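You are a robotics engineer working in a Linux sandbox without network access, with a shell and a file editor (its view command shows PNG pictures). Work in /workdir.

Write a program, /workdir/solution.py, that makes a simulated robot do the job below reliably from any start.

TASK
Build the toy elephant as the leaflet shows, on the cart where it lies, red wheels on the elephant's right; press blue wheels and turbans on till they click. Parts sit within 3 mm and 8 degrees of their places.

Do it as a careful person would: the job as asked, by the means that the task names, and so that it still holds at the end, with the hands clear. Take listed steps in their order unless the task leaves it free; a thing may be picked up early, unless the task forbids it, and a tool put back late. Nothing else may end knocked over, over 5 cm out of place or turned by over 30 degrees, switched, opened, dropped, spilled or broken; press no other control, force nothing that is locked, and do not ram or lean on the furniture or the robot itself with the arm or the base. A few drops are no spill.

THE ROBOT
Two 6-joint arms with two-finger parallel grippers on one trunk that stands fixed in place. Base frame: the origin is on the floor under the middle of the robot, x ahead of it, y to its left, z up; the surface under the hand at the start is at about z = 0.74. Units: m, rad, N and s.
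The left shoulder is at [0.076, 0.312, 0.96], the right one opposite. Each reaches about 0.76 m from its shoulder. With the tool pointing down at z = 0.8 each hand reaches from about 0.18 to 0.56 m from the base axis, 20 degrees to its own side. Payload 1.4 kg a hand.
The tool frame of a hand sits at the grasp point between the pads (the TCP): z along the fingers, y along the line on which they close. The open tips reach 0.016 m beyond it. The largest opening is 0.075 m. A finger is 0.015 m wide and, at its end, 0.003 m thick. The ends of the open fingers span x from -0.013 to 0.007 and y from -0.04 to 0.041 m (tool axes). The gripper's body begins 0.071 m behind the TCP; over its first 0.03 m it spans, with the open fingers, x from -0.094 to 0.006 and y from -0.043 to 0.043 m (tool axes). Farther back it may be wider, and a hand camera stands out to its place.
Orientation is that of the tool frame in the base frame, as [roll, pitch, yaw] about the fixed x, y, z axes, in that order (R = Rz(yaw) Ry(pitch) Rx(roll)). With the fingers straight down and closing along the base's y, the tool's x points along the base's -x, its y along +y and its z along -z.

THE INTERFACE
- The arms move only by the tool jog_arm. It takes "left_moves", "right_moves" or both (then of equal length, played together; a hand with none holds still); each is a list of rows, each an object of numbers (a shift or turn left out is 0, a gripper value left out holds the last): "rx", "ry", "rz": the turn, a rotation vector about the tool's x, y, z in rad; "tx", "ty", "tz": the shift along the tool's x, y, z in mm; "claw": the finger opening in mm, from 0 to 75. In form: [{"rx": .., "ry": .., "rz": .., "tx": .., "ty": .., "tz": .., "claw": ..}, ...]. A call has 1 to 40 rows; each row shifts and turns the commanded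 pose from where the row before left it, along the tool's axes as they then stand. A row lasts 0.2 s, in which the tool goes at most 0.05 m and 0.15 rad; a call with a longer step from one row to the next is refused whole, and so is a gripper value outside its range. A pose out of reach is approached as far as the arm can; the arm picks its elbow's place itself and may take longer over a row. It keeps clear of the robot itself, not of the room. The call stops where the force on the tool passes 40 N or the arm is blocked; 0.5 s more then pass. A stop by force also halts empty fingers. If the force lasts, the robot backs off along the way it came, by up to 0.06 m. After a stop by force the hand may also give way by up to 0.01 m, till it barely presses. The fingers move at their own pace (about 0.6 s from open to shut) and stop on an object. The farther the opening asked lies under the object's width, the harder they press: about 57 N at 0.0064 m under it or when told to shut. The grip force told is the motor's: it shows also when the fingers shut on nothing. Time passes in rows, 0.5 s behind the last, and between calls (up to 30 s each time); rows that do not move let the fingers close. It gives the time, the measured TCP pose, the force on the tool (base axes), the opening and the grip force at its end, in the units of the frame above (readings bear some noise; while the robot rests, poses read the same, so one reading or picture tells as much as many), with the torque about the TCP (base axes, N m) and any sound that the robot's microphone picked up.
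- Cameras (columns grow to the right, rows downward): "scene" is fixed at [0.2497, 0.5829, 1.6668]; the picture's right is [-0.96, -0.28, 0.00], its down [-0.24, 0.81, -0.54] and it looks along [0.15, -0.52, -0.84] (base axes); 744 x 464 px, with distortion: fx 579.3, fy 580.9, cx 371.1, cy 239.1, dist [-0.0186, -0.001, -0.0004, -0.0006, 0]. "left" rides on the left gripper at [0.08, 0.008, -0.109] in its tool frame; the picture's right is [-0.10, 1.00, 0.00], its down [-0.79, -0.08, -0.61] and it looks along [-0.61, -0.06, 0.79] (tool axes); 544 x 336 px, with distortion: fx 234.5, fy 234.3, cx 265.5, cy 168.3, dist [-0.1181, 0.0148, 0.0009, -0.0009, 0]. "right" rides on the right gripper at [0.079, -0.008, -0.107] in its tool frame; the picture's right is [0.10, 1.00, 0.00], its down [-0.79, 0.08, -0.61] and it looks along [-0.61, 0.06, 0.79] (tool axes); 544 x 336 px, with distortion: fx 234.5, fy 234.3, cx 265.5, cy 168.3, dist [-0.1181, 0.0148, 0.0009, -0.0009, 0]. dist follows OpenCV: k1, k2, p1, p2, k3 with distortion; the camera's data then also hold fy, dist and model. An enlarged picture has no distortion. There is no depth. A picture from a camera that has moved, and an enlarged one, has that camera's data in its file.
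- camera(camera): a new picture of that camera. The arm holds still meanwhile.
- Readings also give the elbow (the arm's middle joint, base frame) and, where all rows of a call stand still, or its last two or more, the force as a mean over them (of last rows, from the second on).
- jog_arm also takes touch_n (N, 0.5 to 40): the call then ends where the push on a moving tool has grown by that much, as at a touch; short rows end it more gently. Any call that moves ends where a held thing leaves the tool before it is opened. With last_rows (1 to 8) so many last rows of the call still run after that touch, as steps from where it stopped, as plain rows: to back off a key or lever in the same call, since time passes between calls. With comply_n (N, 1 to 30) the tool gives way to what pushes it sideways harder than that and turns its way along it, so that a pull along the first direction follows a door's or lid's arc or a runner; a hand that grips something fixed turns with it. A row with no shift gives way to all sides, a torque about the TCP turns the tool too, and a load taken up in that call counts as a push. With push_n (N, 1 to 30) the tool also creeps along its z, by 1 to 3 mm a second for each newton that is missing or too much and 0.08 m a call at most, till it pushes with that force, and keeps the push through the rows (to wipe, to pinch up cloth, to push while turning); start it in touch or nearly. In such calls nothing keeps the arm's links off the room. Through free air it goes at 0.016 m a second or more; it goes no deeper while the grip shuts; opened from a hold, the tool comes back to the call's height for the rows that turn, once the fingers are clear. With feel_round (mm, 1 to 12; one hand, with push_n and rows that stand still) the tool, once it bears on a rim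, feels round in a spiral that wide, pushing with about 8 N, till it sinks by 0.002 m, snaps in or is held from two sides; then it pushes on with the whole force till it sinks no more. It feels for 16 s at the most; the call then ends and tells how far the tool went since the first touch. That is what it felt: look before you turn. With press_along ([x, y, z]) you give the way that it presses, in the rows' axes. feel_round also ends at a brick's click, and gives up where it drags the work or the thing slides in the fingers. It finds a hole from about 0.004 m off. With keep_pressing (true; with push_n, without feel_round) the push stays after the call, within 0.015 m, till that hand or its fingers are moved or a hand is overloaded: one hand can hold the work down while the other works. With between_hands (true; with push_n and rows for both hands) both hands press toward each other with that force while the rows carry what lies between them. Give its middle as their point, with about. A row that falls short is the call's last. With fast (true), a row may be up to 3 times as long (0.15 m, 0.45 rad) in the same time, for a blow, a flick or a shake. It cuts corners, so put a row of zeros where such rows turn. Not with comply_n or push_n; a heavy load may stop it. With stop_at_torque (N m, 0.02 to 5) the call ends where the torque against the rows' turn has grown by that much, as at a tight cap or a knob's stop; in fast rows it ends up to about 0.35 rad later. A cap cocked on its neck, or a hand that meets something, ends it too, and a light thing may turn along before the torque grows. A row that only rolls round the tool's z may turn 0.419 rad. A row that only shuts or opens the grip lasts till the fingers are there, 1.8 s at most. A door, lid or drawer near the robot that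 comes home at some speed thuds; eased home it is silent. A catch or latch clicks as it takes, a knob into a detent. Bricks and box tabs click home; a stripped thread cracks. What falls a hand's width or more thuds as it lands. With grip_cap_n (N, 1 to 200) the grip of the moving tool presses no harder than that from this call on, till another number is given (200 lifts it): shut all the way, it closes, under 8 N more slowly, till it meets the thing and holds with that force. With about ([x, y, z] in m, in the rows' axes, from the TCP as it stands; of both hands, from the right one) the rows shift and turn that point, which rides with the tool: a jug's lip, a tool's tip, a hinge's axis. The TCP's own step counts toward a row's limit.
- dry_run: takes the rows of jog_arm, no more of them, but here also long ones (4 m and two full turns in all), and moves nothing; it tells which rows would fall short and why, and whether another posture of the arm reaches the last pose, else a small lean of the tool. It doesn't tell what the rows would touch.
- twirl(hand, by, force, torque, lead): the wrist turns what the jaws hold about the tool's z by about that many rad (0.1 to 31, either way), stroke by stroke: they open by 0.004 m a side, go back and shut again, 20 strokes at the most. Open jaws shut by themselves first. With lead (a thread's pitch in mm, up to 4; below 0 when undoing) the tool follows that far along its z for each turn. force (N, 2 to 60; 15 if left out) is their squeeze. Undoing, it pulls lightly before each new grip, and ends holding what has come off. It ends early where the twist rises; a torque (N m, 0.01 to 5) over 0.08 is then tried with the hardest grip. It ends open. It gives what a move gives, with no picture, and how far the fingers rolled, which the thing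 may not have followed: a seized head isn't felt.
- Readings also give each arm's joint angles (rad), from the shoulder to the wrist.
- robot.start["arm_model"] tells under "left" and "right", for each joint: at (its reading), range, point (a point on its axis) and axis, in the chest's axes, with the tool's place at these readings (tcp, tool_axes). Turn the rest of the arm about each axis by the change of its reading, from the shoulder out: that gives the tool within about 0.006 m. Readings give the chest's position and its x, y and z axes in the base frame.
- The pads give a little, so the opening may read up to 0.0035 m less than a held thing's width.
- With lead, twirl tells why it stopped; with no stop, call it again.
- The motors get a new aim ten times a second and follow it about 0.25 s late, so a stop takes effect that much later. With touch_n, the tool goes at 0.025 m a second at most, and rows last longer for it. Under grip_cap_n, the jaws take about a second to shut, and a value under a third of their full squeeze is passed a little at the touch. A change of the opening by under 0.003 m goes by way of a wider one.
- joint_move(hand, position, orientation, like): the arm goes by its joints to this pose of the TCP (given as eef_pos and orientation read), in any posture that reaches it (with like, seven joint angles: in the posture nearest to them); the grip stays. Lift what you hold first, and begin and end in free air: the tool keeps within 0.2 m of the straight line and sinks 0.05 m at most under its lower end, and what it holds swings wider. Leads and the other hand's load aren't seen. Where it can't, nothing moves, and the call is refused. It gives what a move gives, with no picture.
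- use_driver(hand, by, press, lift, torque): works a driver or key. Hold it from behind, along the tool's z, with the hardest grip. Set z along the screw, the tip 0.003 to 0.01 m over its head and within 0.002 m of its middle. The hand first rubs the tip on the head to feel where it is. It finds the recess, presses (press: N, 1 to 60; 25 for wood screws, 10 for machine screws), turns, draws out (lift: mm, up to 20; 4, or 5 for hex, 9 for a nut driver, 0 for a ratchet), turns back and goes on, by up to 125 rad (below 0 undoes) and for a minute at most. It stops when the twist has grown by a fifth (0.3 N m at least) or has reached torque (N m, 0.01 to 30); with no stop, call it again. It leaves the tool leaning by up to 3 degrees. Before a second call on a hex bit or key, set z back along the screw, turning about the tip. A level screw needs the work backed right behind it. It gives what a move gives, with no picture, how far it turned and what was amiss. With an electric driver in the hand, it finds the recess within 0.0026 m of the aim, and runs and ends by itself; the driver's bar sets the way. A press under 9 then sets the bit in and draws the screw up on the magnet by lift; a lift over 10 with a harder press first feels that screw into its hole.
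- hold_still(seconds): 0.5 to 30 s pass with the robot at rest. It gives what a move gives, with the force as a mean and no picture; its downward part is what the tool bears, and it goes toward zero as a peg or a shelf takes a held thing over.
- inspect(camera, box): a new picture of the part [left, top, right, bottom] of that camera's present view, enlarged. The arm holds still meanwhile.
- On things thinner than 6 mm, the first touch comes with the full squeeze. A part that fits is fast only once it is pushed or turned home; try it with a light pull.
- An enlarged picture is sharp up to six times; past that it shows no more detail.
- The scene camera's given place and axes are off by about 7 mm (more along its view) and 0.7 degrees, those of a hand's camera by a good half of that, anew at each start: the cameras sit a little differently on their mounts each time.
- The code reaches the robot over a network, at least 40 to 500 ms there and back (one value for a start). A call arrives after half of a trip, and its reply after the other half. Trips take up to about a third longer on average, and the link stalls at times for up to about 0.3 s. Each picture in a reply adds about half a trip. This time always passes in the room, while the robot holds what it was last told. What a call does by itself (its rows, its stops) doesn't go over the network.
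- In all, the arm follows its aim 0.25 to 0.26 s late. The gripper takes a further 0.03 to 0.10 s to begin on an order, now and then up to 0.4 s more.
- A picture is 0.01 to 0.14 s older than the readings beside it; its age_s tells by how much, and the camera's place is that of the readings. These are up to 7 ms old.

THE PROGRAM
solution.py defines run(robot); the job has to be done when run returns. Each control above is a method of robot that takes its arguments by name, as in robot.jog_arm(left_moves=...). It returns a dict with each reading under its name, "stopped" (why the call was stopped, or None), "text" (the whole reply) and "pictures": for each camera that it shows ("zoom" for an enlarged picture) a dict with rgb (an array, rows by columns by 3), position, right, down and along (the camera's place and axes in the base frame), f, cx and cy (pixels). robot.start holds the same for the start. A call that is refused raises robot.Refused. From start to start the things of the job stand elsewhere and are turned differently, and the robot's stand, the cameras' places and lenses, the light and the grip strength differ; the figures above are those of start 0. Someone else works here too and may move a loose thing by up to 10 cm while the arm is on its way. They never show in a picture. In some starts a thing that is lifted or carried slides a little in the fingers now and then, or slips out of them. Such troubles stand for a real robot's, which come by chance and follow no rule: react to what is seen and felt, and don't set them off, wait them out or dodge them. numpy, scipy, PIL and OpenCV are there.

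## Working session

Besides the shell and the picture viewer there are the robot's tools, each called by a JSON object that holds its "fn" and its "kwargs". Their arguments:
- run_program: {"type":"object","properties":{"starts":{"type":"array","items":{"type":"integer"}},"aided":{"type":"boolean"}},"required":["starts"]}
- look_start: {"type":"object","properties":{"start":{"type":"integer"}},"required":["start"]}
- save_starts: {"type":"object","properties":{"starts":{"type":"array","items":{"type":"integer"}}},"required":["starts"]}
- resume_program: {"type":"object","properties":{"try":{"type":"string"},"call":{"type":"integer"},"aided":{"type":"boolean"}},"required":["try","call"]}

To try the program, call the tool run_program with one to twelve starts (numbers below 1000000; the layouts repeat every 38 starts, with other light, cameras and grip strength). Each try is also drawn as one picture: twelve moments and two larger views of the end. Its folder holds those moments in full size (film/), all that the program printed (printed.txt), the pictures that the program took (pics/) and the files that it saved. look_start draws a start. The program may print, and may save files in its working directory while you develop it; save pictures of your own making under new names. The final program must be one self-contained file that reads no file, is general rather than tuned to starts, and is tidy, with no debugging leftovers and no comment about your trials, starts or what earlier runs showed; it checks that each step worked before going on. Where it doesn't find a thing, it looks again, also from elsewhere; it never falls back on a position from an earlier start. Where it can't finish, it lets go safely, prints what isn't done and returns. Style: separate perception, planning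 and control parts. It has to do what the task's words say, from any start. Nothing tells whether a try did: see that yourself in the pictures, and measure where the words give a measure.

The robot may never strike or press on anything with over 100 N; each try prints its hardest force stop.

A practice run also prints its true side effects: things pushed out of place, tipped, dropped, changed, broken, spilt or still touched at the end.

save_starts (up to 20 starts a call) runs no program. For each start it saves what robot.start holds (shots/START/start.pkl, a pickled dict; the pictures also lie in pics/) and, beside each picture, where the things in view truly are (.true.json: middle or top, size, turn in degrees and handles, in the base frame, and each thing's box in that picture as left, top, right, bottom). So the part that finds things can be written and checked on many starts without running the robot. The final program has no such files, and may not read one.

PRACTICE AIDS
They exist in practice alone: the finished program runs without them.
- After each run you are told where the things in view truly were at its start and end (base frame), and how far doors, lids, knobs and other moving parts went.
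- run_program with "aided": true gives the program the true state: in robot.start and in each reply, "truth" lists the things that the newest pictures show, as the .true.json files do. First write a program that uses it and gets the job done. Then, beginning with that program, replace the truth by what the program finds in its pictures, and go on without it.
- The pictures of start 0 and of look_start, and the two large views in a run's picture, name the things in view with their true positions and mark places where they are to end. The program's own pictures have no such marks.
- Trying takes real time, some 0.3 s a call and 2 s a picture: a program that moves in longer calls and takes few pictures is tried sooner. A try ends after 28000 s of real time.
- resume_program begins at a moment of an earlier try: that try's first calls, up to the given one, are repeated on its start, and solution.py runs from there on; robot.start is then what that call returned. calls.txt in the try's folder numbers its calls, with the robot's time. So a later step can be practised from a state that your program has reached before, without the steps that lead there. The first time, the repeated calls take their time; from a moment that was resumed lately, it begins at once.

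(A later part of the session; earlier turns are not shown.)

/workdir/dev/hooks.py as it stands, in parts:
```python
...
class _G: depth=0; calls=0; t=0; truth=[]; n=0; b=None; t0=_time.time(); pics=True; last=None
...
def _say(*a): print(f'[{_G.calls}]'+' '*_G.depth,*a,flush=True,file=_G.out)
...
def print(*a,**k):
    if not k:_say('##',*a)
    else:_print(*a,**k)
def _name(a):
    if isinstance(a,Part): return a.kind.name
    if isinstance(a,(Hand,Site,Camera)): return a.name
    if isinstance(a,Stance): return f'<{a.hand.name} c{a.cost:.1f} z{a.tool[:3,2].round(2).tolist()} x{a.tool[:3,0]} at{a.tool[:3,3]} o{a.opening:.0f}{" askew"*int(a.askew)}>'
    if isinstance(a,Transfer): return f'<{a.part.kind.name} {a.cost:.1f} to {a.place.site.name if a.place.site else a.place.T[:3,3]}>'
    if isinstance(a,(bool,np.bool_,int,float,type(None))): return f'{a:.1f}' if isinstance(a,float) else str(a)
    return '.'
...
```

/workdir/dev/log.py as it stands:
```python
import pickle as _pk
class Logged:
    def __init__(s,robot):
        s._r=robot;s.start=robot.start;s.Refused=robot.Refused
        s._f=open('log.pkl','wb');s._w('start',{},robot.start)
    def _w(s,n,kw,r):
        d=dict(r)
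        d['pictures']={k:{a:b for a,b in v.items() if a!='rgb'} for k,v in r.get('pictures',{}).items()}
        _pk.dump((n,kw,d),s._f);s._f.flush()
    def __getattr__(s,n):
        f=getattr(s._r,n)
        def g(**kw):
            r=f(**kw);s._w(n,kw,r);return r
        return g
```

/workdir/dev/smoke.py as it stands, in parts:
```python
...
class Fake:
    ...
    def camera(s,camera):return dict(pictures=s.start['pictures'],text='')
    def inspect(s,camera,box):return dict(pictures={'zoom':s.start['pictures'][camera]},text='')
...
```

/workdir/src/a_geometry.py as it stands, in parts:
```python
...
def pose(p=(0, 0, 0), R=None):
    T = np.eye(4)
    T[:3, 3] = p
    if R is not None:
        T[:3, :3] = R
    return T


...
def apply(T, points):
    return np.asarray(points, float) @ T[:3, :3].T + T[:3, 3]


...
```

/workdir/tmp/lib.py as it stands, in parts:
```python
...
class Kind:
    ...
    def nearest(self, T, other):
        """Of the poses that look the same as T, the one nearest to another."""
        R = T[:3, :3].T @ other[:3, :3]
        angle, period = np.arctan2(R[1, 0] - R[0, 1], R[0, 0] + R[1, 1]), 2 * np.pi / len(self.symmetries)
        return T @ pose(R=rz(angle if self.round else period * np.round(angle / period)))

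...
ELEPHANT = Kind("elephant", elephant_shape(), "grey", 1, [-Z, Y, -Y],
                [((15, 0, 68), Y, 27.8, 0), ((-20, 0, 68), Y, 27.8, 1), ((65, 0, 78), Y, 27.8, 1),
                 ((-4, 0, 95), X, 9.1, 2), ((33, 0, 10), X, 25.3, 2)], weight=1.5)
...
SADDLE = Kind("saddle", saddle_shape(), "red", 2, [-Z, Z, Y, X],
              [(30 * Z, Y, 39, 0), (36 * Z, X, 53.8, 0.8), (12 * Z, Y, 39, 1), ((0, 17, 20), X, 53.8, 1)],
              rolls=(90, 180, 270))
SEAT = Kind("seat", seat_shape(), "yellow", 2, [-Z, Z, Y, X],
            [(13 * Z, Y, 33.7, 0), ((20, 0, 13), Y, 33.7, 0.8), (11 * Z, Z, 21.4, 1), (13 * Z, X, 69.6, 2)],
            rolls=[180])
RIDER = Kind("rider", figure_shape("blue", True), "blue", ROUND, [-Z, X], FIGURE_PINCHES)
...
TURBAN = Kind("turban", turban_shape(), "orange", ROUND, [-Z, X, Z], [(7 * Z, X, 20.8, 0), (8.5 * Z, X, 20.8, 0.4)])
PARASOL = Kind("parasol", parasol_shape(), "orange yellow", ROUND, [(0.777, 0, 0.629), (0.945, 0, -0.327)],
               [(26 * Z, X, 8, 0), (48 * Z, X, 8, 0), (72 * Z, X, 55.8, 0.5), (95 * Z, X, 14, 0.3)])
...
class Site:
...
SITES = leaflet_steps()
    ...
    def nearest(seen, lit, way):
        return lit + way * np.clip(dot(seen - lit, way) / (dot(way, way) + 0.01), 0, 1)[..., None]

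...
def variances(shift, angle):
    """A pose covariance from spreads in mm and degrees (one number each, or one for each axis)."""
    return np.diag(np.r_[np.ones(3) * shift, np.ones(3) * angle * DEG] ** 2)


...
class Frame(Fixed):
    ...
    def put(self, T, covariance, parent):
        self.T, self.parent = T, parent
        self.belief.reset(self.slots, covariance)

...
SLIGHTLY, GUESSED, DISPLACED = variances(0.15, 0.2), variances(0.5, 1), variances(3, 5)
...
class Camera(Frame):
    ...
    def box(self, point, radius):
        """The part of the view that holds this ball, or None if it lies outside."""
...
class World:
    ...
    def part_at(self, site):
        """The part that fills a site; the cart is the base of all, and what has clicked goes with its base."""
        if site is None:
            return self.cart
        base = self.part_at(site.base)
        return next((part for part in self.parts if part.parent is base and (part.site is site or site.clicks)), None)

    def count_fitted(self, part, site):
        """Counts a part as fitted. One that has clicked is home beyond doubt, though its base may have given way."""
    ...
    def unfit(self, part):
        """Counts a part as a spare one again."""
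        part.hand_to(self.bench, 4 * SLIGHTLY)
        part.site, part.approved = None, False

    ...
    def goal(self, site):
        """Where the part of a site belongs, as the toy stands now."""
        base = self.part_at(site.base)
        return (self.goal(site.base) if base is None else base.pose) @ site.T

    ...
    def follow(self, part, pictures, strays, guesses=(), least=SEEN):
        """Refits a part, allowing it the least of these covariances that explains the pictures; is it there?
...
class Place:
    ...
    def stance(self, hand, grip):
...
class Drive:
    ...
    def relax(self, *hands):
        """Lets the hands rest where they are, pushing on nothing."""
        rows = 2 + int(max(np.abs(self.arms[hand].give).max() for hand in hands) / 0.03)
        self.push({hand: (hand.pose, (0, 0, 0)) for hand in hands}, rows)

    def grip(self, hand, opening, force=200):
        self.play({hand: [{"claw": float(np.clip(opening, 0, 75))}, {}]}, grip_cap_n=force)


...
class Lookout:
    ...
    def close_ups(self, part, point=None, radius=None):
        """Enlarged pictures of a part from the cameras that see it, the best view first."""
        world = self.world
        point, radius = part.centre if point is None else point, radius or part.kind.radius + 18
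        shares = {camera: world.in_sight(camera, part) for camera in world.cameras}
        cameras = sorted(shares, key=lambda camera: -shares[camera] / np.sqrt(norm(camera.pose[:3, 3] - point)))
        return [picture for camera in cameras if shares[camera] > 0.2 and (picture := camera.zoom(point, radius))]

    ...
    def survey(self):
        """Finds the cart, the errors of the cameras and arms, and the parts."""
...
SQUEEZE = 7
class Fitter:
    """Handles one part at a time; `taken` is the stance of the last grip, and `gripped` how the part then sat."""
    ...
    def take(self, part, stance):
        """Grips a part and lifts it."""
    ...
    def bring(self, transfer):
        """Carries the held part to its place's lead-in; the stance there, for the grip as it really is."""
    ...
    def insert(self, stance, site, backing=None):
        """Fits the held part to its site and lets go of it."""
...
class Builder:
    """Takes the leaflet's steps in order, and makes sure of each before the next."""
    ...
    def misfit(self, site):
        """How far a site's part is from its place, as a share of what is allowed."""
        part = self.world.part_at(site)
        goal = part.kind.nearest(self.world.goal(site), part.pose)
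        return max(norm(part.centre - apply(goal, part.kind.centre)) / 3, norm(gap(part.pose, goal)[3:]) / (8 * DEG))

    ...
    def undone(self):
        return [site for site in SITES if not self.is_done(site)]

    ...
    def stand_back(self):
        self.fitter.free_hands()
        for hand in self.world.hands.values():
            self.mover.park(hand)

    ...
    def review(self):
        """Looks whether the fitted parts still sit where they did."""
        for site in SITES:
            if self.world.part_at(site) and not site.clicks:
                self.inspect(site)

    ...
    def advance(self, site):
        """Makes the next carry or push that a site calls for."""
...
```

```bash
cd /workdir && sed -n 1,345p src/g_plan.py
```

```text
# ======================================================================
# Planning: clearance, grips, regrasps, viewpoints and paths
# ======================================================================

JOINT_MARGIN, WIDE, AMPLE, TIGHT = 0.05, 150, 70, 10
ESCAPES = [Z, *(rz(angle) @ unit(X + rise * Z) for angle in np.arange(0, 360, 45) * DEG for rise in (1, 0))]
REGRASP_COST, CLEARING_COST, BLINDNESS_COST, ROLLING_COST = 3.0, 3.5, 1.5, 8.0
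PAD_POINTS = ((0, 7, 0), (0, 10.5, 0.25), (0, 13, 0.75), (-6, 7, 0.3))
PAD_CORNERS = ((3.5, 13, 0.9), (-5, 13, 0.9))


def body_points(body):
    return np.vstack([apply(T, hull.samples) for shape, T in body for hull in shape])


def body_gaps(body, points, reach):
    """Each point's distance from a body of hulls, or `reach` if it is farther."""
    gaps = np.full(len(points), float(reach))
    hulls = [(hull, T) for shape, T in body for hull in shape]
    centres = np.array([T[:3, :3] @ hull.centre + T[:3, 3] for hull, T in hulls])
    limits = (np.array([hull.radius for hull, _ in hulls]) + reach) ** 2 - dot(centres, centres)
    for (hull, T), near in zip(hulls, dot(points, points) - 2 * centres @ points.T < limits[:, None]):
        i = np.flatnonzero(near)
        if len(i):
            gaps[i] = np.minimum(gaps[i], hull.distance((points[i] - T[:3, 3]) @ T[:3, :3]) - hull.padding)
    return gaps


class Clutter:
    """What a hand has to keep clear of. Loose parts count apart, since they could be moved away.

    `helping` is the stance that the other hand will have meanwhile, if any, and `filled` the sites that will be.
    """

    def __init__(self, world, without=(), helping=None, filled=()):
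        without = [kin for part in without for kin in world.family(part)]
        things = [thing for thing in world.things() if thing not in without]
        clouds = [apply(thing.pose, thing.points) for thing in things]
        things, clouds = [*things, *filled], clouds + [apply(world.goal(site), site.kind.points) for site in filled]
        self.things, self.points = things, np.vstack(clouds)
        self.owners = np.repeat(np.arange(len(things)), [len(cloud) for cloud in clouds])
        self.loose = np.array([world.lies_loose(thing) for thing in things])[self.owners]
        self.to_bench, self.to_leaflet = inv(world.bench.pose), inv(world.leaflet.pose)
        self.busy = helping and helping.hand
        self.rival = helping and body_points(helping.hand.body(helping.tool, helping.opening))
        cells, self.cell_of = np.unique(np.round(self.points / 20) @ [1, 1e3, 1e6], return_index=True, return_inverse=True)[1:]
        self.cells = 20 * np.round(self.points[cells] / 20)

    def room(self, body, reach):
        """The body's distance from the table, the leaflet, the neighbours' things and the robot itself."""
        points = body_points(body)
        local = apply(self.to_bench, points)
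        zones = [zone.distance(local).min() for zone in NEIGHBOURS]
        zones.append(LEAFLET_STAND.distance(apply(self.to_leaflet, points)).min() - LEAFLET_STAND.padding)
        if self.busy:
            zones.append(body_gaps(body, self.rival, reach + 25).min() - 25)
        paddings = np.concatenate([np.full(len(hull.samples), hull.padding) for shape, _ in body for hull in shape])
        outer = np.concatenate([np.full(len(hull.samples), shape is not LINKS[0]) for shape, _ in body for hull in shape])
        both = np.vstack([points[outer], apply(body.misread, points[outer])])
        zones += [zone.distance(both[both[:, 0] < 220]).min(initial=reach) for zone in TRUNK]
        return min(reach, (local[:, 2] - paddings).min(), *zones)

    def near(self, body, reach):
        """Indices and distances of the points that may lie within reach of the body."""
        i = np.flatnonzero((body_gaps(body, self.cells, reach + 18) < reach + 18)[self.cell_of])
        return i, body_gaps(body, self.points[i], reach)

    def gap(self, body, reach):
        return self.near(body, reach)[1].min(initial=self.room(body, reach))

    def judge(self, body):
        """The cost of the body's nearness to things, and the loose parts that are in its way."""
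        i, gaps = self.near(body, 6)
        blocking = np.unique(self.owners[i[self.loose[i] & (gaps < 2.5)]])
        least = gaps[~np.isin(self.owners[i], blocking)].min(initial=self.room(body, 6))
        return np.inf if least < 0.8 else 2 * (1 - least / 6) ** 2, {self.things[k] for k in blocking}


class Grip:
    """The tool's pose in a part's frame, with the width that the fingers close on."""

    def __init__(self, T, width, cost=0.0):
        self.T, self.width, self.cost = T, width, cost

    def slip(self, part):
        """How far a held part has shifted from this grip."""
        return apart(part.kind.nearest(inv(self.T), part.T), part.T)


@cache
def grips(kind):
    """All ways to hold a kind of part, short of those that follow from its symmetry."""
    found = []
    for point, closing, width, cost in kind.pinches:
        on_axis = kind.round and not np.any(point[:2])
        angles = np.arange(0, 360, 5 if kind in (WHEEL, TURBAN) else 10) * DEG
        pads = PAD_POINTS + (PAD_CORNERS if kind is EARS and closing is not Y else ())
        for flip, angle, (x, z, weakness) in product((1,) if on_axis else (1, -1), angles, pads):
            T = pose(point, pointing(flip * closing) @ rz(angle) @ rx(np.pi / 2)) @ pose((-x, 0, -z))
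            body = [(shape, T @ pose(side * (width / 2 + 1) * Y)) for side, shape in FINGERS.items()]
            if body_gaps([*body, (PALM, T)], kind.points, 2).min() > 0.5:
                found.append(Grip(T, width, cost + weakness))
    return found


def strain(hand, tools):
    """The cost of holding the tool at each of these poses: near a joint's limit, with the arm stretched, or leaning."""
    q = hand.joints(tools)
    margin, stretch = hand.kinematics.margin(q), np.clip(65 * DEG - q[..., 2], 0, None)
    lean = np.arccos(np.clip(-tools[..., 2, 2], -1, 1))
    cost = 1.5 * np.clip(1 - margin / 0.3, 0, 1) ** 2 + 9 * stretch ** 2 + 0.8 * lean ** 2 + tools[..., 2, 1] ** 2
    return np.where((margin < JOINT_MARGIN) | (stretch > 25 * DEG), np.inf, cost)


class Stance:
    """A hand at a part's place. `lead_in` leads from there to where the hand waits with the part, and
    `lead_out` to where it waits without it; the fingers are `opening` apart on the way.
    The hand is `askew` if its fingers have to turn the part as they close."""

    def __init__(self, cost, hand=None, grip=None, tool=None, opening=0, lead_in=None, lead_out=None, blockers=()):
        self.cost, self.hand, self.grip, self.tool, self.opening = cost, hand, grip, tool, opening
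        self.lead_in, self.lead_out, self.blockers, self.askew = lead_in, lead_out, blockers, False

    def tools(self):
        return [self.tool, shifted(self.tool, self.lead_in), shifted(self.tool, self.lead_out)]


class Place:
    """A pose at which a part may be taken or left; a site of the toy if `site` is given."""

    def __init__(self, kind, T, clutter, site=None, toll=0.0):
        self.kind, self.clutter, self.site, self.toll, self.stances = kind, clutter, site, toll, {}
        self.T = T if site is None else T @ pose(-site.short * site.way)
        self.lead_in = 25 * Z if site is None else (site.short - site.depth - 12) * T[:3, :3] @ site.way
        self.variants, self.turns, self.extras = self.T @ kind.symmetries, np.eye(3), np.zeros(len(kind.symmetries))

    def let_yield(self):
        """Also allows grips that are turned about the pinch, since a flat part would turn to suit them."""
        if not self.kind.round:
            racked = self.kind is EARS and self.T[2, 2] > 0.9
            steps = [4 * Z + tilt * self.T[:3, 0] for tilt in (-3, 3)] if racked else [11 * Z]
            turns = [(0, Z), *product((-1, 1, -2, 2, -3, 3, -4, 4)[:8 if racked else 6], steps)]
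            self.extras = np.repeat([1.5 * abs(count) for count, _ in turns], len(self.variants))
            self.turns = np.repeat([rot(count * step * DEG) for count, step in turns], len(self.variants), 0)
            self.variants = np.tile(self.variants, (len(turns), 1, 1))
        return self

    def options(self, hand, held):
        """For each of these grips' poses and each variant of the part's pose: the tool's pose and its least cost."""
        pinches = self.variants @ held[:, None] @ pose(7 * Z)
        pinches[..., :3, :3] = self.turns @ pinches[..., :3, :3]
        tools = pinches @ pose(-7 * Z)
        costs = np.full(tools.shape[:2], np.inf)
        heights = self.clutter.to_bench[2] @ tools
        above = (heights[..., :3] @ HAND_EXTREMES.T).min(-1) + heights[..., 3] > 0.8
        if hand is not self.clutter.busy:
            costs[above] = np.maximum(strain(hand, tools[above]), strain(hand, shifted(tools[above], self.lead_in)))
        return tools, costs + self.extras + self.toll

    def stance(self, hand, grip):
        if (hand, grip) in self.stances:
            return self.stances[hand, grip]
        (tools,), (costs,) = self.options(hand, grip.T[None])
        best, fruitless = Stance(np.inf), 0
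        for i in np.argsort(costs):
            if costs[i] + 0.15 * (1 + fruitless) >= best.cost:
                break
            stance = self.examine(hand, grip, tools[i], costs[i], best.cost)
            stance.askew = self.extras[i] > 0
            best, fruitless = (stance, 0) if stance.cost < best.cost else (best, fruitless + 1)
        self.stances[hand, grip] = best
        return best

    def hardship(self, hands):
        """The cost of the easiest stance here, if no loose part were in the way."""
        ways, least = grips(self.kind), np.inf
        held = np.array([grip.T for grip in ways])
        holds = [(cost, hand, grip) for hand in hands for cost, grip in zip(self.options(hand, held)[1].min(1), ways)]
        for cost, hand, grip in sorted(holds, key=lambda hold: hold[0]):
            if cost + 0.3 >= least:
                break
            stance = self.stance(hand, grip)
            least = min(least, stance.cost - CLEARING_COST * len(stance.blockers))
        return least

    def examine(self, hand, grip, tool, least, most=np.inf):
        """The best stance with the tool at this pose, if it can cost less than `most`."""
        best = Stance(np.inf)
        shut = [self.clutter.judge(hand.body(tool, grip.width - 1))]
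        if shut[0][0] + least >= most:
            return best
        shut += [self.clutter.judge(hand.body(shifted(tool, share * self.lead_in), grip.width - 1)) for share in (0.4, 1)]
        least += BLINDNESS_COST * (self.clutter.gap(Body([(SIGHT, tool)]), 1) <= 0)
        for spare, narrowness in ((18, 0), (32, 0.1), (10, 0.2), (5, 0.4)):
            opening, cost = min(grip.width + spare, 75), least + narrowness * (1 if self.site else 3)
            if cost >= min(most, best.cost):
                break
            nearness, blockers = self.clutter.judge(hand.body(tool, opening))
            if cost + nearness + CLEARING_COST * len(blockers) >= min(most, best.cost):
                continue
            upward = unit(Z - tool[:3, 1] * tool[2, 1] - 0.01 * tool[:3, 2])
            for way in (upward, -tool[:3, 2]):
                lead_out = self.way_out(hand, tool, opening, way)
                if lead_out is None:
                    continue
                passed = shut + [self.clutter.judge(hand.body(shifted(tool, share * lead_out), opening)) for share in (0.4, 1)]
                crowd = blockers.union(*(others for _, others in passed))
                total = cost + max(nearness, *(c for c, _ in passed)) + CLEARING_COST * len(crowd)
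                if total < best.cost:
                    best = Stance(total, hand, grip, tool, opening, self.lead_in, lead_out, crowd)
                if total < cost + nearness + 0.3:
                    break
        return best

    def intruders(self):
        """The loose parts that lie in the way of the part itself as it goes in."""
        poses = [shifted(self.T, share * self.lead_in) for share in evenly(-0.2, 1, 15 / norm(self.lead_in))]
        poses += [shifted(poses[-1], height * Z) for height in (20, 40)]
        return set().union(*(self.clutter.judge(Body([(self.kind.hulls, T)]))[1] for T in poses))

    def way_out(self, hand, tool, opening, way):
        """The shift along this way that takes the open hand clear of the part, or None."""
        own = apply(self.T, self.kind.points)
        length = np.clip(((own - apply(tool, 16 * Z)) @ way).max() + 14, 25, 60)
        for _ in range(3):
            if hand.margin(shifted(tool, length * way)) > 0.02:
                clear = all(body_gaps(hand.body(shifted(tool, d * way), opening)[:3], own, 2).min() > 1
                            for d in evenly(0, length, 12))
                return length * way if clear else None
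            length -= 4
        return None


class Transfer:
    """The next carry of a part: how to take it, and how and where to leave it."""

    def __init__(self, part, cost, take, leave, place):
        self.part, self.cost, self.take, self.leave, self.place = part, cost, take, leave, place
        self.blockers = [*take.blockers, *leave.blockers]


class Route:
    """A hand's way to a goal: the straight shift `leaving`, a `path` of tool poses with the fingers `opening` apart,
    and the straight shift `arriving`."""

    def __init__(self, leaving, path, opening, arriving):
        self.leaving, self.path, self.opening, self.arriving = leaving, path, opening, arriving


def paced(hand, corners, room=lambda q: AMPLE):
    """Tool poses, one for each row, along a way through these joint angles. The arm strays the more the faster it
    goes, so they lie closer together at the corners, where the elbow turns far, and where there is little room."""
    path = []
    for a, b in pairwise(corners):
        share = 0.0
        while share < 1:
            length = max(hand.kinematics.sweep(a, b, share), 300 * abs(b[2] - a[2]))
            limits = 6 + 0.5 * share * length, 5 + 0.3 * (1 - share) * length, 4 + 0.5 * max(room(a + share * (b - a)), 0)
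            share = min(share + min(limits) / length, 1)
            path.append(hand.tool_at(a + share * (b - a)))
    return path


class Passage:
    """A way through free air between two poses. It keeps `room` from everything, and less only near its ends."""

    def __init__(self, hand, opening, clutter, poses, room):
        self.hand, self.opening, self.clutter, self.room = hand, opening, clutter, room
        self.sweep, self.ends = hand.kinematics.sweep, [hand.joints(T) for T in poses]
        self.end_rooms = [self.clearance(q) - 1 for q in self.ends]

    def clearance(self, q, reach=35):
        return self.clutter.gap(self.hand.body(self.hand.tool_at(q), self.opening, laden=True), reach)

    def needed(self, q):
        return min(self.room, *(room + self.room * max(self.sweep(q, end) - 20, 0) / 80
                                for end, room in zip(self.ends, self.end_rooms)))

    def passable(self, a, b):
        share = 0.0
        while share < 1:
            q = a + share * (b - a)
            room = self.clearance(q)
            if room < self.needed(q):
                return False
            share += max(0.8 * room, 5) / self.sweep(a, b, share)
        return True

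    def corners(self, retreat):
        """The joint angles to pass from end to end, or None if there is no way, not even by the pose `retreat`."""
        hand, kinematics = self.hand, self.hand.kinematics
        if self.passable(*self.ends):
            return self.ends
        detours = [shifted(hand.tool_at(q), shift) for q in np.linspace(*self.ends, 3)
                   for shift in product((0, -90, 50), (0, 90, -90), (25, 60, 110, 170, 240))]
        nodes = kinematics.limited(hand.joints(np.array([retreat, *detours])), JOINT_MARGIN + 2.5 * kinematics.RESERVE)
        nodes = self.ends + [q for q in nodes if self.clearance(q) >= self.needed(q)]
        lengths, checked = np.array([[self.sweep(a, b) + 10 if i < j else 0 for j, b in enumerate(nodes)]
                                     for i, a in enumerate(nodes)]), set()
        while True:
            onward, route = dijkstra(lengths, directed=False, indices=1, return_predecessors=True)[1], [0]
            if onward[0] < 0:
                return None
            while route[-1] != 1:
                route.append(onward[route[-1]])
            for i, j in pairwise(route):
                if (i, j) not in checked and not self.passable(nodes[i], nodes[j]):
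                    lengths[i, j] = lengths[j, i] = 0
                    break
                checked.add((i, j))
            else:
                return [nodes[i] for i in route]


class Planner:
    def __init__(self, world):
        self.world = world

    def free_room(self, clutter, height):
        """A map of the spare area in cells of 4 mm: the distance from all things and from the lanes to the axles."""
        x, y = np.meshgrid(*(np.arange(low, high + 1, 4) for low, high in SPARE_AREA.T))
        free = np.pad(np.ones(np.subtract(x.shape, 2), np.uint8), 1)
        cells = np.round((apply(clutter.to_bench, clutter.points)[:, :2] - SPARE_AREA[0]) / 4).astype(int)
        free[tuple(np.clip(cells[:, ::-1], 0, np.subtract(x.shape, 1)).T)] = 0
        floor = apply(clutter.to_leaflet @ self.world.bench.pose, np.c_[x.ravel(), y.ravel(), np.ones(x.size)])
        free[LEAFLET_STAND.distance(floor).reshape(x.shape) < 15] = 0
        if not all(self.world.part_at(site) for site in SITES if site.kind is WHEEL):
            free[(np.abs(x) < 135) & (np.abs(y - 20) < 120 + height)] = 0
        return 4 * cv2.distanceTransform(free, cv2.DIST_L2, 5)

    def spare_places(self, part, clutter, rests, least=0):
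        """Free places on the table, `least` or more from the part: near it, near either arm, and where both reach."""
        bench, kind, places = self.world.bench.pose, part.kind, []
        grid = np.array(list(product(*(np.arange(low, high, 14) for low, high in SPARE_AREA.T), [0])), float)
        spots = apply(bench, grid)
        away = [np.abs(np.linalg.norm(spots[:, :2] - hand.kinematics.base[:2], axis=1) - 340)
                for hand in self.world.hands.values()]
        near = np.linalg.norm((spots - part.centre)[:, :2], axis=1)
        aims = np.array([*away, np.max(away, 0), np.max(away, 0) + 0.5 * near, np.min(away, 0) + near])
        aims += 3 * np.clip(270 - spots[:, 0], 0, None)
        for rest, period in rests:
            points = apply(rest, kind.points)
            height, footprint = points[:, 2].max(), 8 * np.unique(np.round(points[:, :2] / 8), axis=0)
```

```bash
cd /workdir && cat dev/hooks.py && cat dev/build.py && ls dev | tr '\n' ' '
```

```text
import time as _time, traceback as _tb, functools as _ft
np.set_printoptions(precision=1, suppress=True, linewidth=200)
class _G: depth=0; calls=0; t=0; truth=[]; n=0; b=None; t0=_time.time(); pics=True; last=None
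_G.out=open('trace.txt','w')
def _say(*a): print(f'[{_G.calls}]'+' '*_G.depth,*a,flush=True,file=_G.out)
_print=print
def print(*a,**k):
    if not k:_say('##',*a)
    else:_print(*a,**k)
def _name(a):
    if isinstance(a,Part): return a.kind.name
    if isinstance(a,(Hand,Site,Camera)): return a.name
    if isinstance(a,Stance): return f'<{a.hand.name} c{a.cost:.1f} z{a.tool[:3,2].round(2).tolist()} x{a.tool[:3,0]} at{a.tool[:3,3]} o{a.opening:.0f}{" askew"*int(a.askew)}>'
    if isinstance(a,Transfer): return f'<{a.part.kind.name} {a.cost:.1f} to {a.place.site.name if a.place.site else a.place.T[:3,3]}>'
    if isinstance(a,(bool,np.bool_,int,float,type(None))): return f'{a:.1f}' if isinstance(a,float) else str(a)
    return '.'
def _trace(cls,name,after=None,before=True):
    f=getattr(cls,name)
    def g(self,*a,**k):
        if before:_say(name,*map(_name,a))
        _G.depth+=1
        try:r=f(self,*a,**k)
        finally:_G.depth-=1
        if after:
            s=after(self,r,*a)
            if s is not None:_say(f' {name} ->',s)
        return r
    setattr(cls,name,g)
_TN={'axle':'axle','wheel':'blue wheel','elephant':'wooden elephant'}
def _err(p):
    c=[np.array(t['centre'])*1e3 for t in _G.truth if 'centre' in t and t['name'].endswith(_TN.get(p.kind.name,p.kind.name))]
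    return min((p.centre-x for x in c),key=norm) if c else ''
def _sheet(tag,w,pictures):
    if not _G.pics or not pictures:return
    views=w.belief.predict(pictures,w.present(),w.things()+[f for h in w.hands.values() for f in (h,*h.fingers)],np.zeros(len(w.belief.P)));ims=[]
    for pic in pictures:
        im=np.clip(pic.rgb,0,255).astype(np.uint8).copy()
        for f,o,J in views:
            if o.picture is pic:
                o.search(3);o.evidence(np.zeros(6),0)
                for u,k in zip(o.pixels,o.weights):cv2.circle(im,tuple(int(v) for v in np.round(u*16)),14,(0,255,0) if k>.5 else (255,0,255),-1,cv2.LINE_AA,4)
        ims.append(cv2.resize(im,(im.shape[1]*380//im.shape[0],380),interpolation=cv2.INTER_AREA))
    _G.n+=1;cv2.imwrite(f'v{_G.calls:04d}_{tag}.jpg',np.hstack(ims)[...,::-1],[1,88])
_fit=World.fit
def _fit2(self,*a,**k):
    _G.last=_fit(self,*a,**k);_G.fits.append(_G.last);del _G.fits[:-8];return _G.last
_G.fits=[];World.fit=_fit2
def _followed(w,r,p,pics,*a):
    _sheet(p.kind.name,w,pics)
    d=np.sqrt(np.abs(np.diag(w.belief.doubt(p,w.bench))))
    return f"{p.kind.name} {r} "+' / '.join(' '.join(f'{o.picture.mount.name[0]}{o.support:.2f}x{len(o.points)}' for o in f.outlines(p)) for f in _G.fits)+f' err{_err(p)} sd{d[:3].round(2).tolist()}'+(f' inhand{p.T[:3,3]}{p.T[:3,2].round(3).tolist()} w{p.parent.opening:.1f}' if isinstance(p.parent,Hand) else '')
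def _observed(w,r,pics):
    _sheet('obs',w,pics);return f'{pics[0].mount.name} {r.support(*w.things()):.2f}x{r.count(*w.things())} cart{_err(w.cart)}'
def _state(i,r,*a):
    m=i.miss();return f'{_name(r)} {a[0]:.1f} d={i.distance():.1f} lat{m-i.way*(m@i.way)} F{np.array(_G.reply[i.hand.name+"_contact_force"])}'
_follow=World.follow
def _follow2(w,p,pics,strays,guesses=(),**k):
    _G.fits.clear()
    if pics:_dump(f's{_G.calls:04d}',dict(world=get_state(w),part=w.belief.members.index(p),calls=[q.call for q in pics],strays=strays,guesses=guesses,truth=_G.truth))
    return _follow(w,p,pics,strays,guesses,**k)
World.follow=_follow2
_pinit=Picture.__init__
def _pinit2(s,*a):_pinit(s,*a);s.call=_G.calls
Picture.__init__=_pinit2
def _dump(n,d):
    import gzip,os
    os.makedirs('snap',exist_ok=True);_pk.dump(d,gzip.open(f'snap/{n}.gz','wb',1))
_advance=Builder.advance
def _advance2(b,site):
    _dump(f'a{_G.calls:04d}',dict(world=get_state(b.world),arms={h.name:{k:v for k,v in vars(a).items() if isinstance(v,np.ndarray)} for h,a in b.drive.arms.items()}))
    _say('ADVANCE',site.name,f't={_G.reply["t"]:.0f} real={_time.time()-_G.t0:.0f} cpu={_time.process_time():.0f}');return _advance(b,site)
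Builder.advance=_advance2
_trace(World,'follow',_followed,False);_trace(World,'observe',_observed,False)
_trace(World,'find',lambda w,r,p,pic,*a:f'{p.kind.name} {r} {pic.mount.name} {_err(p) if r else ""} {p.centre if r else ""} up{p.pose[2,2]:.2f}',False)
_trace(World,'align',lambda w,r,fr,pic:f'{r} {pic.mount.name} {pic.mount.T[:3,3]} leaflet {w.leaflet.T[:3,3]}',False)
_trace(Planner,'next_carry',lambda s,r,*a:_name(r))
_trace(Planner,'route',lambda s,r,h,*a:(f'{h.name} {r.leaving} {r.arriving}' if r.leaving.any() or r.arriving.any() else None) if r else 'NO PATH',False)
_trace(Lookout,'view',lambda s,r,h,p,*a:f'{h.name} {r} {h.camera.pose[:3,3]-p}',False)
for _n in ('take','bring','set_down','insert','back'):_trace(Fitter,_n)
for _n in ('settle','feed','stir','lean'):_trace(Insertion,_n,_state,False)
def _sits(b,r,site):
    if p:=b.world.part_at(site):
        m=gap(p.pose,p.kind.nearest(b.world.goal(site),p.pose));return f'{site.name} {b.misfit(site):.2f} {m[:3]} {m[3:]/DEG}'
    return 'LOST'
_trace(Builder,'inspect',_sits,False);_trace(Fitter,'put_back')
class _Spy(Logged):
    def _w(s,n,kw,r):
        Logged._w(s,n,kw,r);_G.calls+=n!='start'
        if r.get('truth') and (n in('camera','inspect')):_G.truth=r['truth']+[t for t in _G.truth if t['name'] not in {u['name'] for u in r['truth']}]
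        if 't' in r:_G.reply=r
        for l in r['text'].split('\n'):
            if not l.startswith(('left_','right_','t:','chest','truth','taken','left joints','right joints')) and 'of its own' not in l:_say('!!',l[:300])
_run=run
def run(robot):
    try:_run(_Spy(robot))
    except Exception:_say('EXC',_tb.format_exc()[-500:])
    _print(*[l for l in open('trace.txt') if '##' in l or 'EXC' in l][-6:],end='',sep='');_say('END robot time',_G.reply['t'],'cpu',round(_time.process_time()))
_fa=World.find_anyhow
def _fa2(w,p,spot):
    _dump(f'h{_G.calls:04d}',dict(world=get_state(w),part=w.belief.members.index(p),spot=spot,truth=_G.truth));_G.fits.clear();c=_G.calls;r=_fa(w,p,spot)
    _say(' anyhow',c,p.kind.name,r,spot,' / '.join(' '.join(f'{o.picture.mount.name[0]}{o.support:.2f}x{len(o.points)}' for o in f.outlines(p)) for f in sorted(_G.fits,key=lambda f:-f.accord(p))[:2]),_err(p) if r else '',f'up{p.pose[2,:3].round(2).tolist()}');return r
World.find_anyhow=_fa2
_sg=World.sightings
def _sg2(w,k,point):
    _dump(f'g{_G.calls:04d}',dict(world=get_state(w),kind=k.name,point=point,truth=_G.truth));_say(' sightings',k.name);return _sg(w,k,point)
World.sightings=_sg2
import glob,os,sys
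W='/workdir/'
def source(upto='z'):
    return ''.join(open(f).read() for f in sorted(glob.glob(W+'src/[a-z]_*.py')) if os.path.basename(f)[0]<=upto)
if __name__=='__main__':
    s=source()
    if 'final' not in sys.argv:
        s+='\n'+open(W+'dev/log.py').read()+open(W+'dev/state.py').read()+open(W+'dev/hooks.py').read()
        for f in sys.argv[1:]:s+='\n'+(open(f).read() if os.path.exists(f) else f)+'\n'
    open(W+'solution.py','w').write(s);compile(s,'solution.py','exec')
ba.py ba0.py build.py c_shapes.tpl calls.py ed.py fake.py hooks.py leaf.py leaflets.pkl load.py log.py mont.py moves.py off.py pix.py plot.py poses.pkl rect.py sh.py shape.json shp.py simple_arm.py smoke.py snap.py st.py stage.py stage2.py state.py t1.py t10.py t11.py t12.py t13.py t14.py t15.py t16.py t17.py t18.py t19.py t2.py t20.py t21.py t22.py t23.py t24.py t25.py t26.py t27.py t28.py t29.py t3.py t30.py t31.py t32.py t33.py t34.py t35.py t36.py t37.py t38.py t39.py t4.py t40.py t41.py t42.py t43.py t44.py t45.py t46.py t47.py t48.py t49.py t5.py t50.py t51.py t52.py t53.py t54.py t55.py t56.py t57.py t58.py t59.py t6.py t60.py t61.py t62.py t63.py t7.py t70.py t71.py t72.py t73.py t74.py t75.py t76.py t8.py t9.py tr.sh trk.py 
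```

```bash
cd /workdir && cat > dev/exp_parasol.py <<'EOF'
SITES[:] = [s for s in SITES if s.kind in (ELEPHANT, SADDLE, SEAT, RIDER, TURBAN, PARASOL)]
_G.variant=0;_G.pics=False
def _tp(w):
    r=w.scene.robot.camera(camera='scene')
    t=[t for t in r.get('truth') or [] if t['name'].endswith('parasol')]
    if not t:
        r=w.scene.robot.inspect(camera='scene',box=w.scene.box(w.goal(SITES[-1])[:3,3]+50*Z,60))
        t=[t for t in r.get('truth') or [] if t['name'].endswith('parasol')]
    return (np.array(t[0]['centre'])*1e3,t[0].get('tilt')) if t else None
def _tp(w):
    r=w.scene.robot.inspect(camera='scene',box=w.scene.box(w.goal(SITES[-1])[:3,3]+50*Z,60))
    t=[t for t in r.get('truth') or [] if t['name'].endswith('parasol')]
    return f"{np.array(t[0]['centre'])*1e3} {t[0].get('tilt')}" if t else None
_lg=Fitter.let_go
def _lg2(self,stance,site=None):
    if site is None or site.kind is not PARASOL:return _lg(self,stance,site)
    hand,v,w=stance.hand,_G.variant,self.world
    part,hand.held=hand.held,None
    g=part.kind.nearest(w.goal(site),part.pose)
    _say('EXP v',v,_name(stance),'w',stance.grip.width,'believed',part.centre-apply(g,part.kind.centre),'goal',apply(g,part.kind.centre))
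    p0=hand.pose[:3,3].copy()
    if v!=2:self.drive.relax(hand)
    if v in(1,3):
        self.drive.grip(hand,stance.grip.width-SQUEEZE,2)
    _say('EXP held',_tp(w),hand.pose[:3,3]-p0,hand.opening,_G.reply[hand.name+'_gripper_force'])
    w.count_fitted(part,site)
    t=_G.reply['t']
    self.drive.grip(hand,stance.opening,2 if v==3 else 200)
    t=_G.reply['t']-t
    _say('EXP open',_tp(w),hand.pose[:3,3]-p0,hand.opening,round(t,2))
Fitter.let_go=_lg2
def _build(b):
    b.lookout.survey();site=SITES[-1];w=b.world;f=b.fitter
    _ins=f.insert;_br=f.bring;last={}
    def ins(stance,s,backing=None):
        _ins(stance,s,backing)
        if s is site:last['stance']=stance;_say('EXP left',_tp(w))
    def br(t):last['transfer']=t;return _br(t)
    f.insert,f.bring=ins,br
    n=0
    while not w.part_at(site):
        try:b.advance(b.undone()[0])
        except Setback as e:
            print('setback',e);n+=1
            if n>4:raise
            if not w.part_at(site):b.stand_back();b.review()
    for i in range(1,13):
        _G.variant=i%4
        try:
            part=w.part_at(site);w.unfit(part)
            f.take(part,last['stance']);f.insert(f.bring(last['transfer']),site)
            part.put(part.T,variances(*site.play),part.parent)
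            w.follow(part,b.lookout.close_ups(part),(SLIGHTLY,DISPLACED));_say('EXP misfit',round(b.misfit(site),2))
        except Setback as e:
            print('setback',e);n+=1
            if n>5:raise
            b.stand_back();b.review()
            while not w.part_at(site):
                with suppress(Setback):b.advance(site)
                n+=.3
                if n>6:return
Builder.build=_build
EOF
python dev/build.py dev/exp_parasol.py && timeout 550 python dev/smoke.py 3 2>&1 | tail -5; ls; grep -c EXP trace.txt tmp/trace.txt tmp/*/trace.txt 2>/dev/null; cat dev/smoke.py | head -60
```

```text
[1196] ## The elephant is built.
92s
dev
pics
runs
shots
solution.py
src
start0
tmp
tmp/smoke1/trace.txt:0
tmp/smoke14/trace.txt:0
tmp/smoke3/trace.txt:64
tmp/smoke48/trace.txt:0
tmp/smoke5/trace.txt:0
tmp/smoke8/trace.txt:0
tmp/smoke9/trace.txt:0
"""python smoke.py START [fail-prob] : runs solution.py on a perfect fake robot with stubbed vision (catches exceptions)"""
import os;os.environ['OPENBLAS_NUM_THREADS']='1'
import sys,pickle,glob,json,numpy as np,time
n=int(sys.argv[1]);PF=float(sys.argv[2]) if len(sys.argv)>2 else 0;rng=np.random.default_rng(n)
os.makedirs(f'/workdir/tmp/smoke{n}',exist_ok=True);os.chdir(f'/workdir/tmp/smoke{n}')
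exec(compile(open('/workdir/solution.py').read(),'/workdir/solution.py','exec'),globals())
if '_G' in globals():_G.pics=False;_dump=lambda *a:None
src=open('/workdir/dev/off.py').read();exec(src[src.index('def truths'):src.index('def overlay')])
class Fake:
    class Refused(Exception):pass
    def __init__(s):
        s.start=pickle.load(open(f'/workdir/shots/{n}/start.pkl','rb'));s.start.setdefault('text','');s.T={h:tool_reading(s.start,h) for h in HANDS};s.w={h:75 for h in HANDS};s.t=0
    def camera(s,camera):return dict(pictures=s.start['pictures'],text='')
    def inspect(s,camera,box):return dict(pictures={'zoom':s.start['pictures'][camera]},text='')
    def jog_arm(s,**k):
        r=dict(s.start,text='',stopped=None,heard='snap' if sys._getframe(3).f_code.co_name=='push' or sys._getframe(2).f_code.co_name=='push' else None)
        for h in HANDS:
            for row in k.get(h+'_moves',()):
                t,a=[row.get(c,0) for c in('tx','ty','tz')],[row.get(c,0) for c in('rx','ry','rz')];assert norm(t)<=50 and norm(a)<=.15
                s.T[h]=s.T[h]@pose(t,rot(a));s.t+=.2
                if 'claw' in row:s.w[h]=row['claw']+(6 if any(sys._getframe(i).f_code.co_name=='take' for i in(3,4,5,6)) else 0)
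            r.update({h+'_eef_pos':s.T[h][:3,3]/1e3,h+'_orientation':Rotation.from_matrix(s.T[h][:3,:3]).as_euler('xyz'),h+'_gripper_width':s.w[h]/1e3,'t':s.t})
        if rng.random()<PF:r['stopped']='fake stop'
        return r
def _stub(self,pictures,present,wanted,searches=()):
    views=self.predict(pictures[:2],present,[f for f in searches[-1][1]] or [f for f in wanted if isinstance(f,Part)],np.zeros(len(self.P)))
    for _,o,_ in views:o.support=.9
    return Fit(np.zeros(len(self.P)),self.P.copy(),views)
Belief.fit=_stub;Arm.STIFFNESS=Arm.STIFFNESS*100;Arm.FRICTION=Arm.FRICTION*0;Arm.LOAD_FRICTION=0
def _survey(s):
    w=s.world;tr=truths(n);e=[t for t in tr if 'ears' in t['name']][0]['centre'];C=np.array([e[0]*1e3-100,e[1]*1e3+187,740]);w.bench.T=pose(C);w.leaflet.T=pickle.load(open('/workdir/dev/leaflets.pkl','rb'))[n%38]
    for p in w.parts:
        if p.known:continue
        t=[t for t in tr if t['name'].endswith(p.kind.name)][0];tr.remove(t);c=np.array(t['centre'])*1e3-C
        p.T=pose((*c[:2],0),rz(rng.uniform(0,7) if p.kind is PARASOL else t['yaw']*DEG))@p.kind.rests[0][0];p.known=True
    for h in w.hands.values():s.mover.drive.run(h,paced(h,h.joints(np.array([h.pose,s.planner.rest_pose(h)]))))
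Lookout.survey=_survey
t0=time.time();run(Fake());sys.stdout.write(f'{time.time()-t0:.0f}s\n')
```

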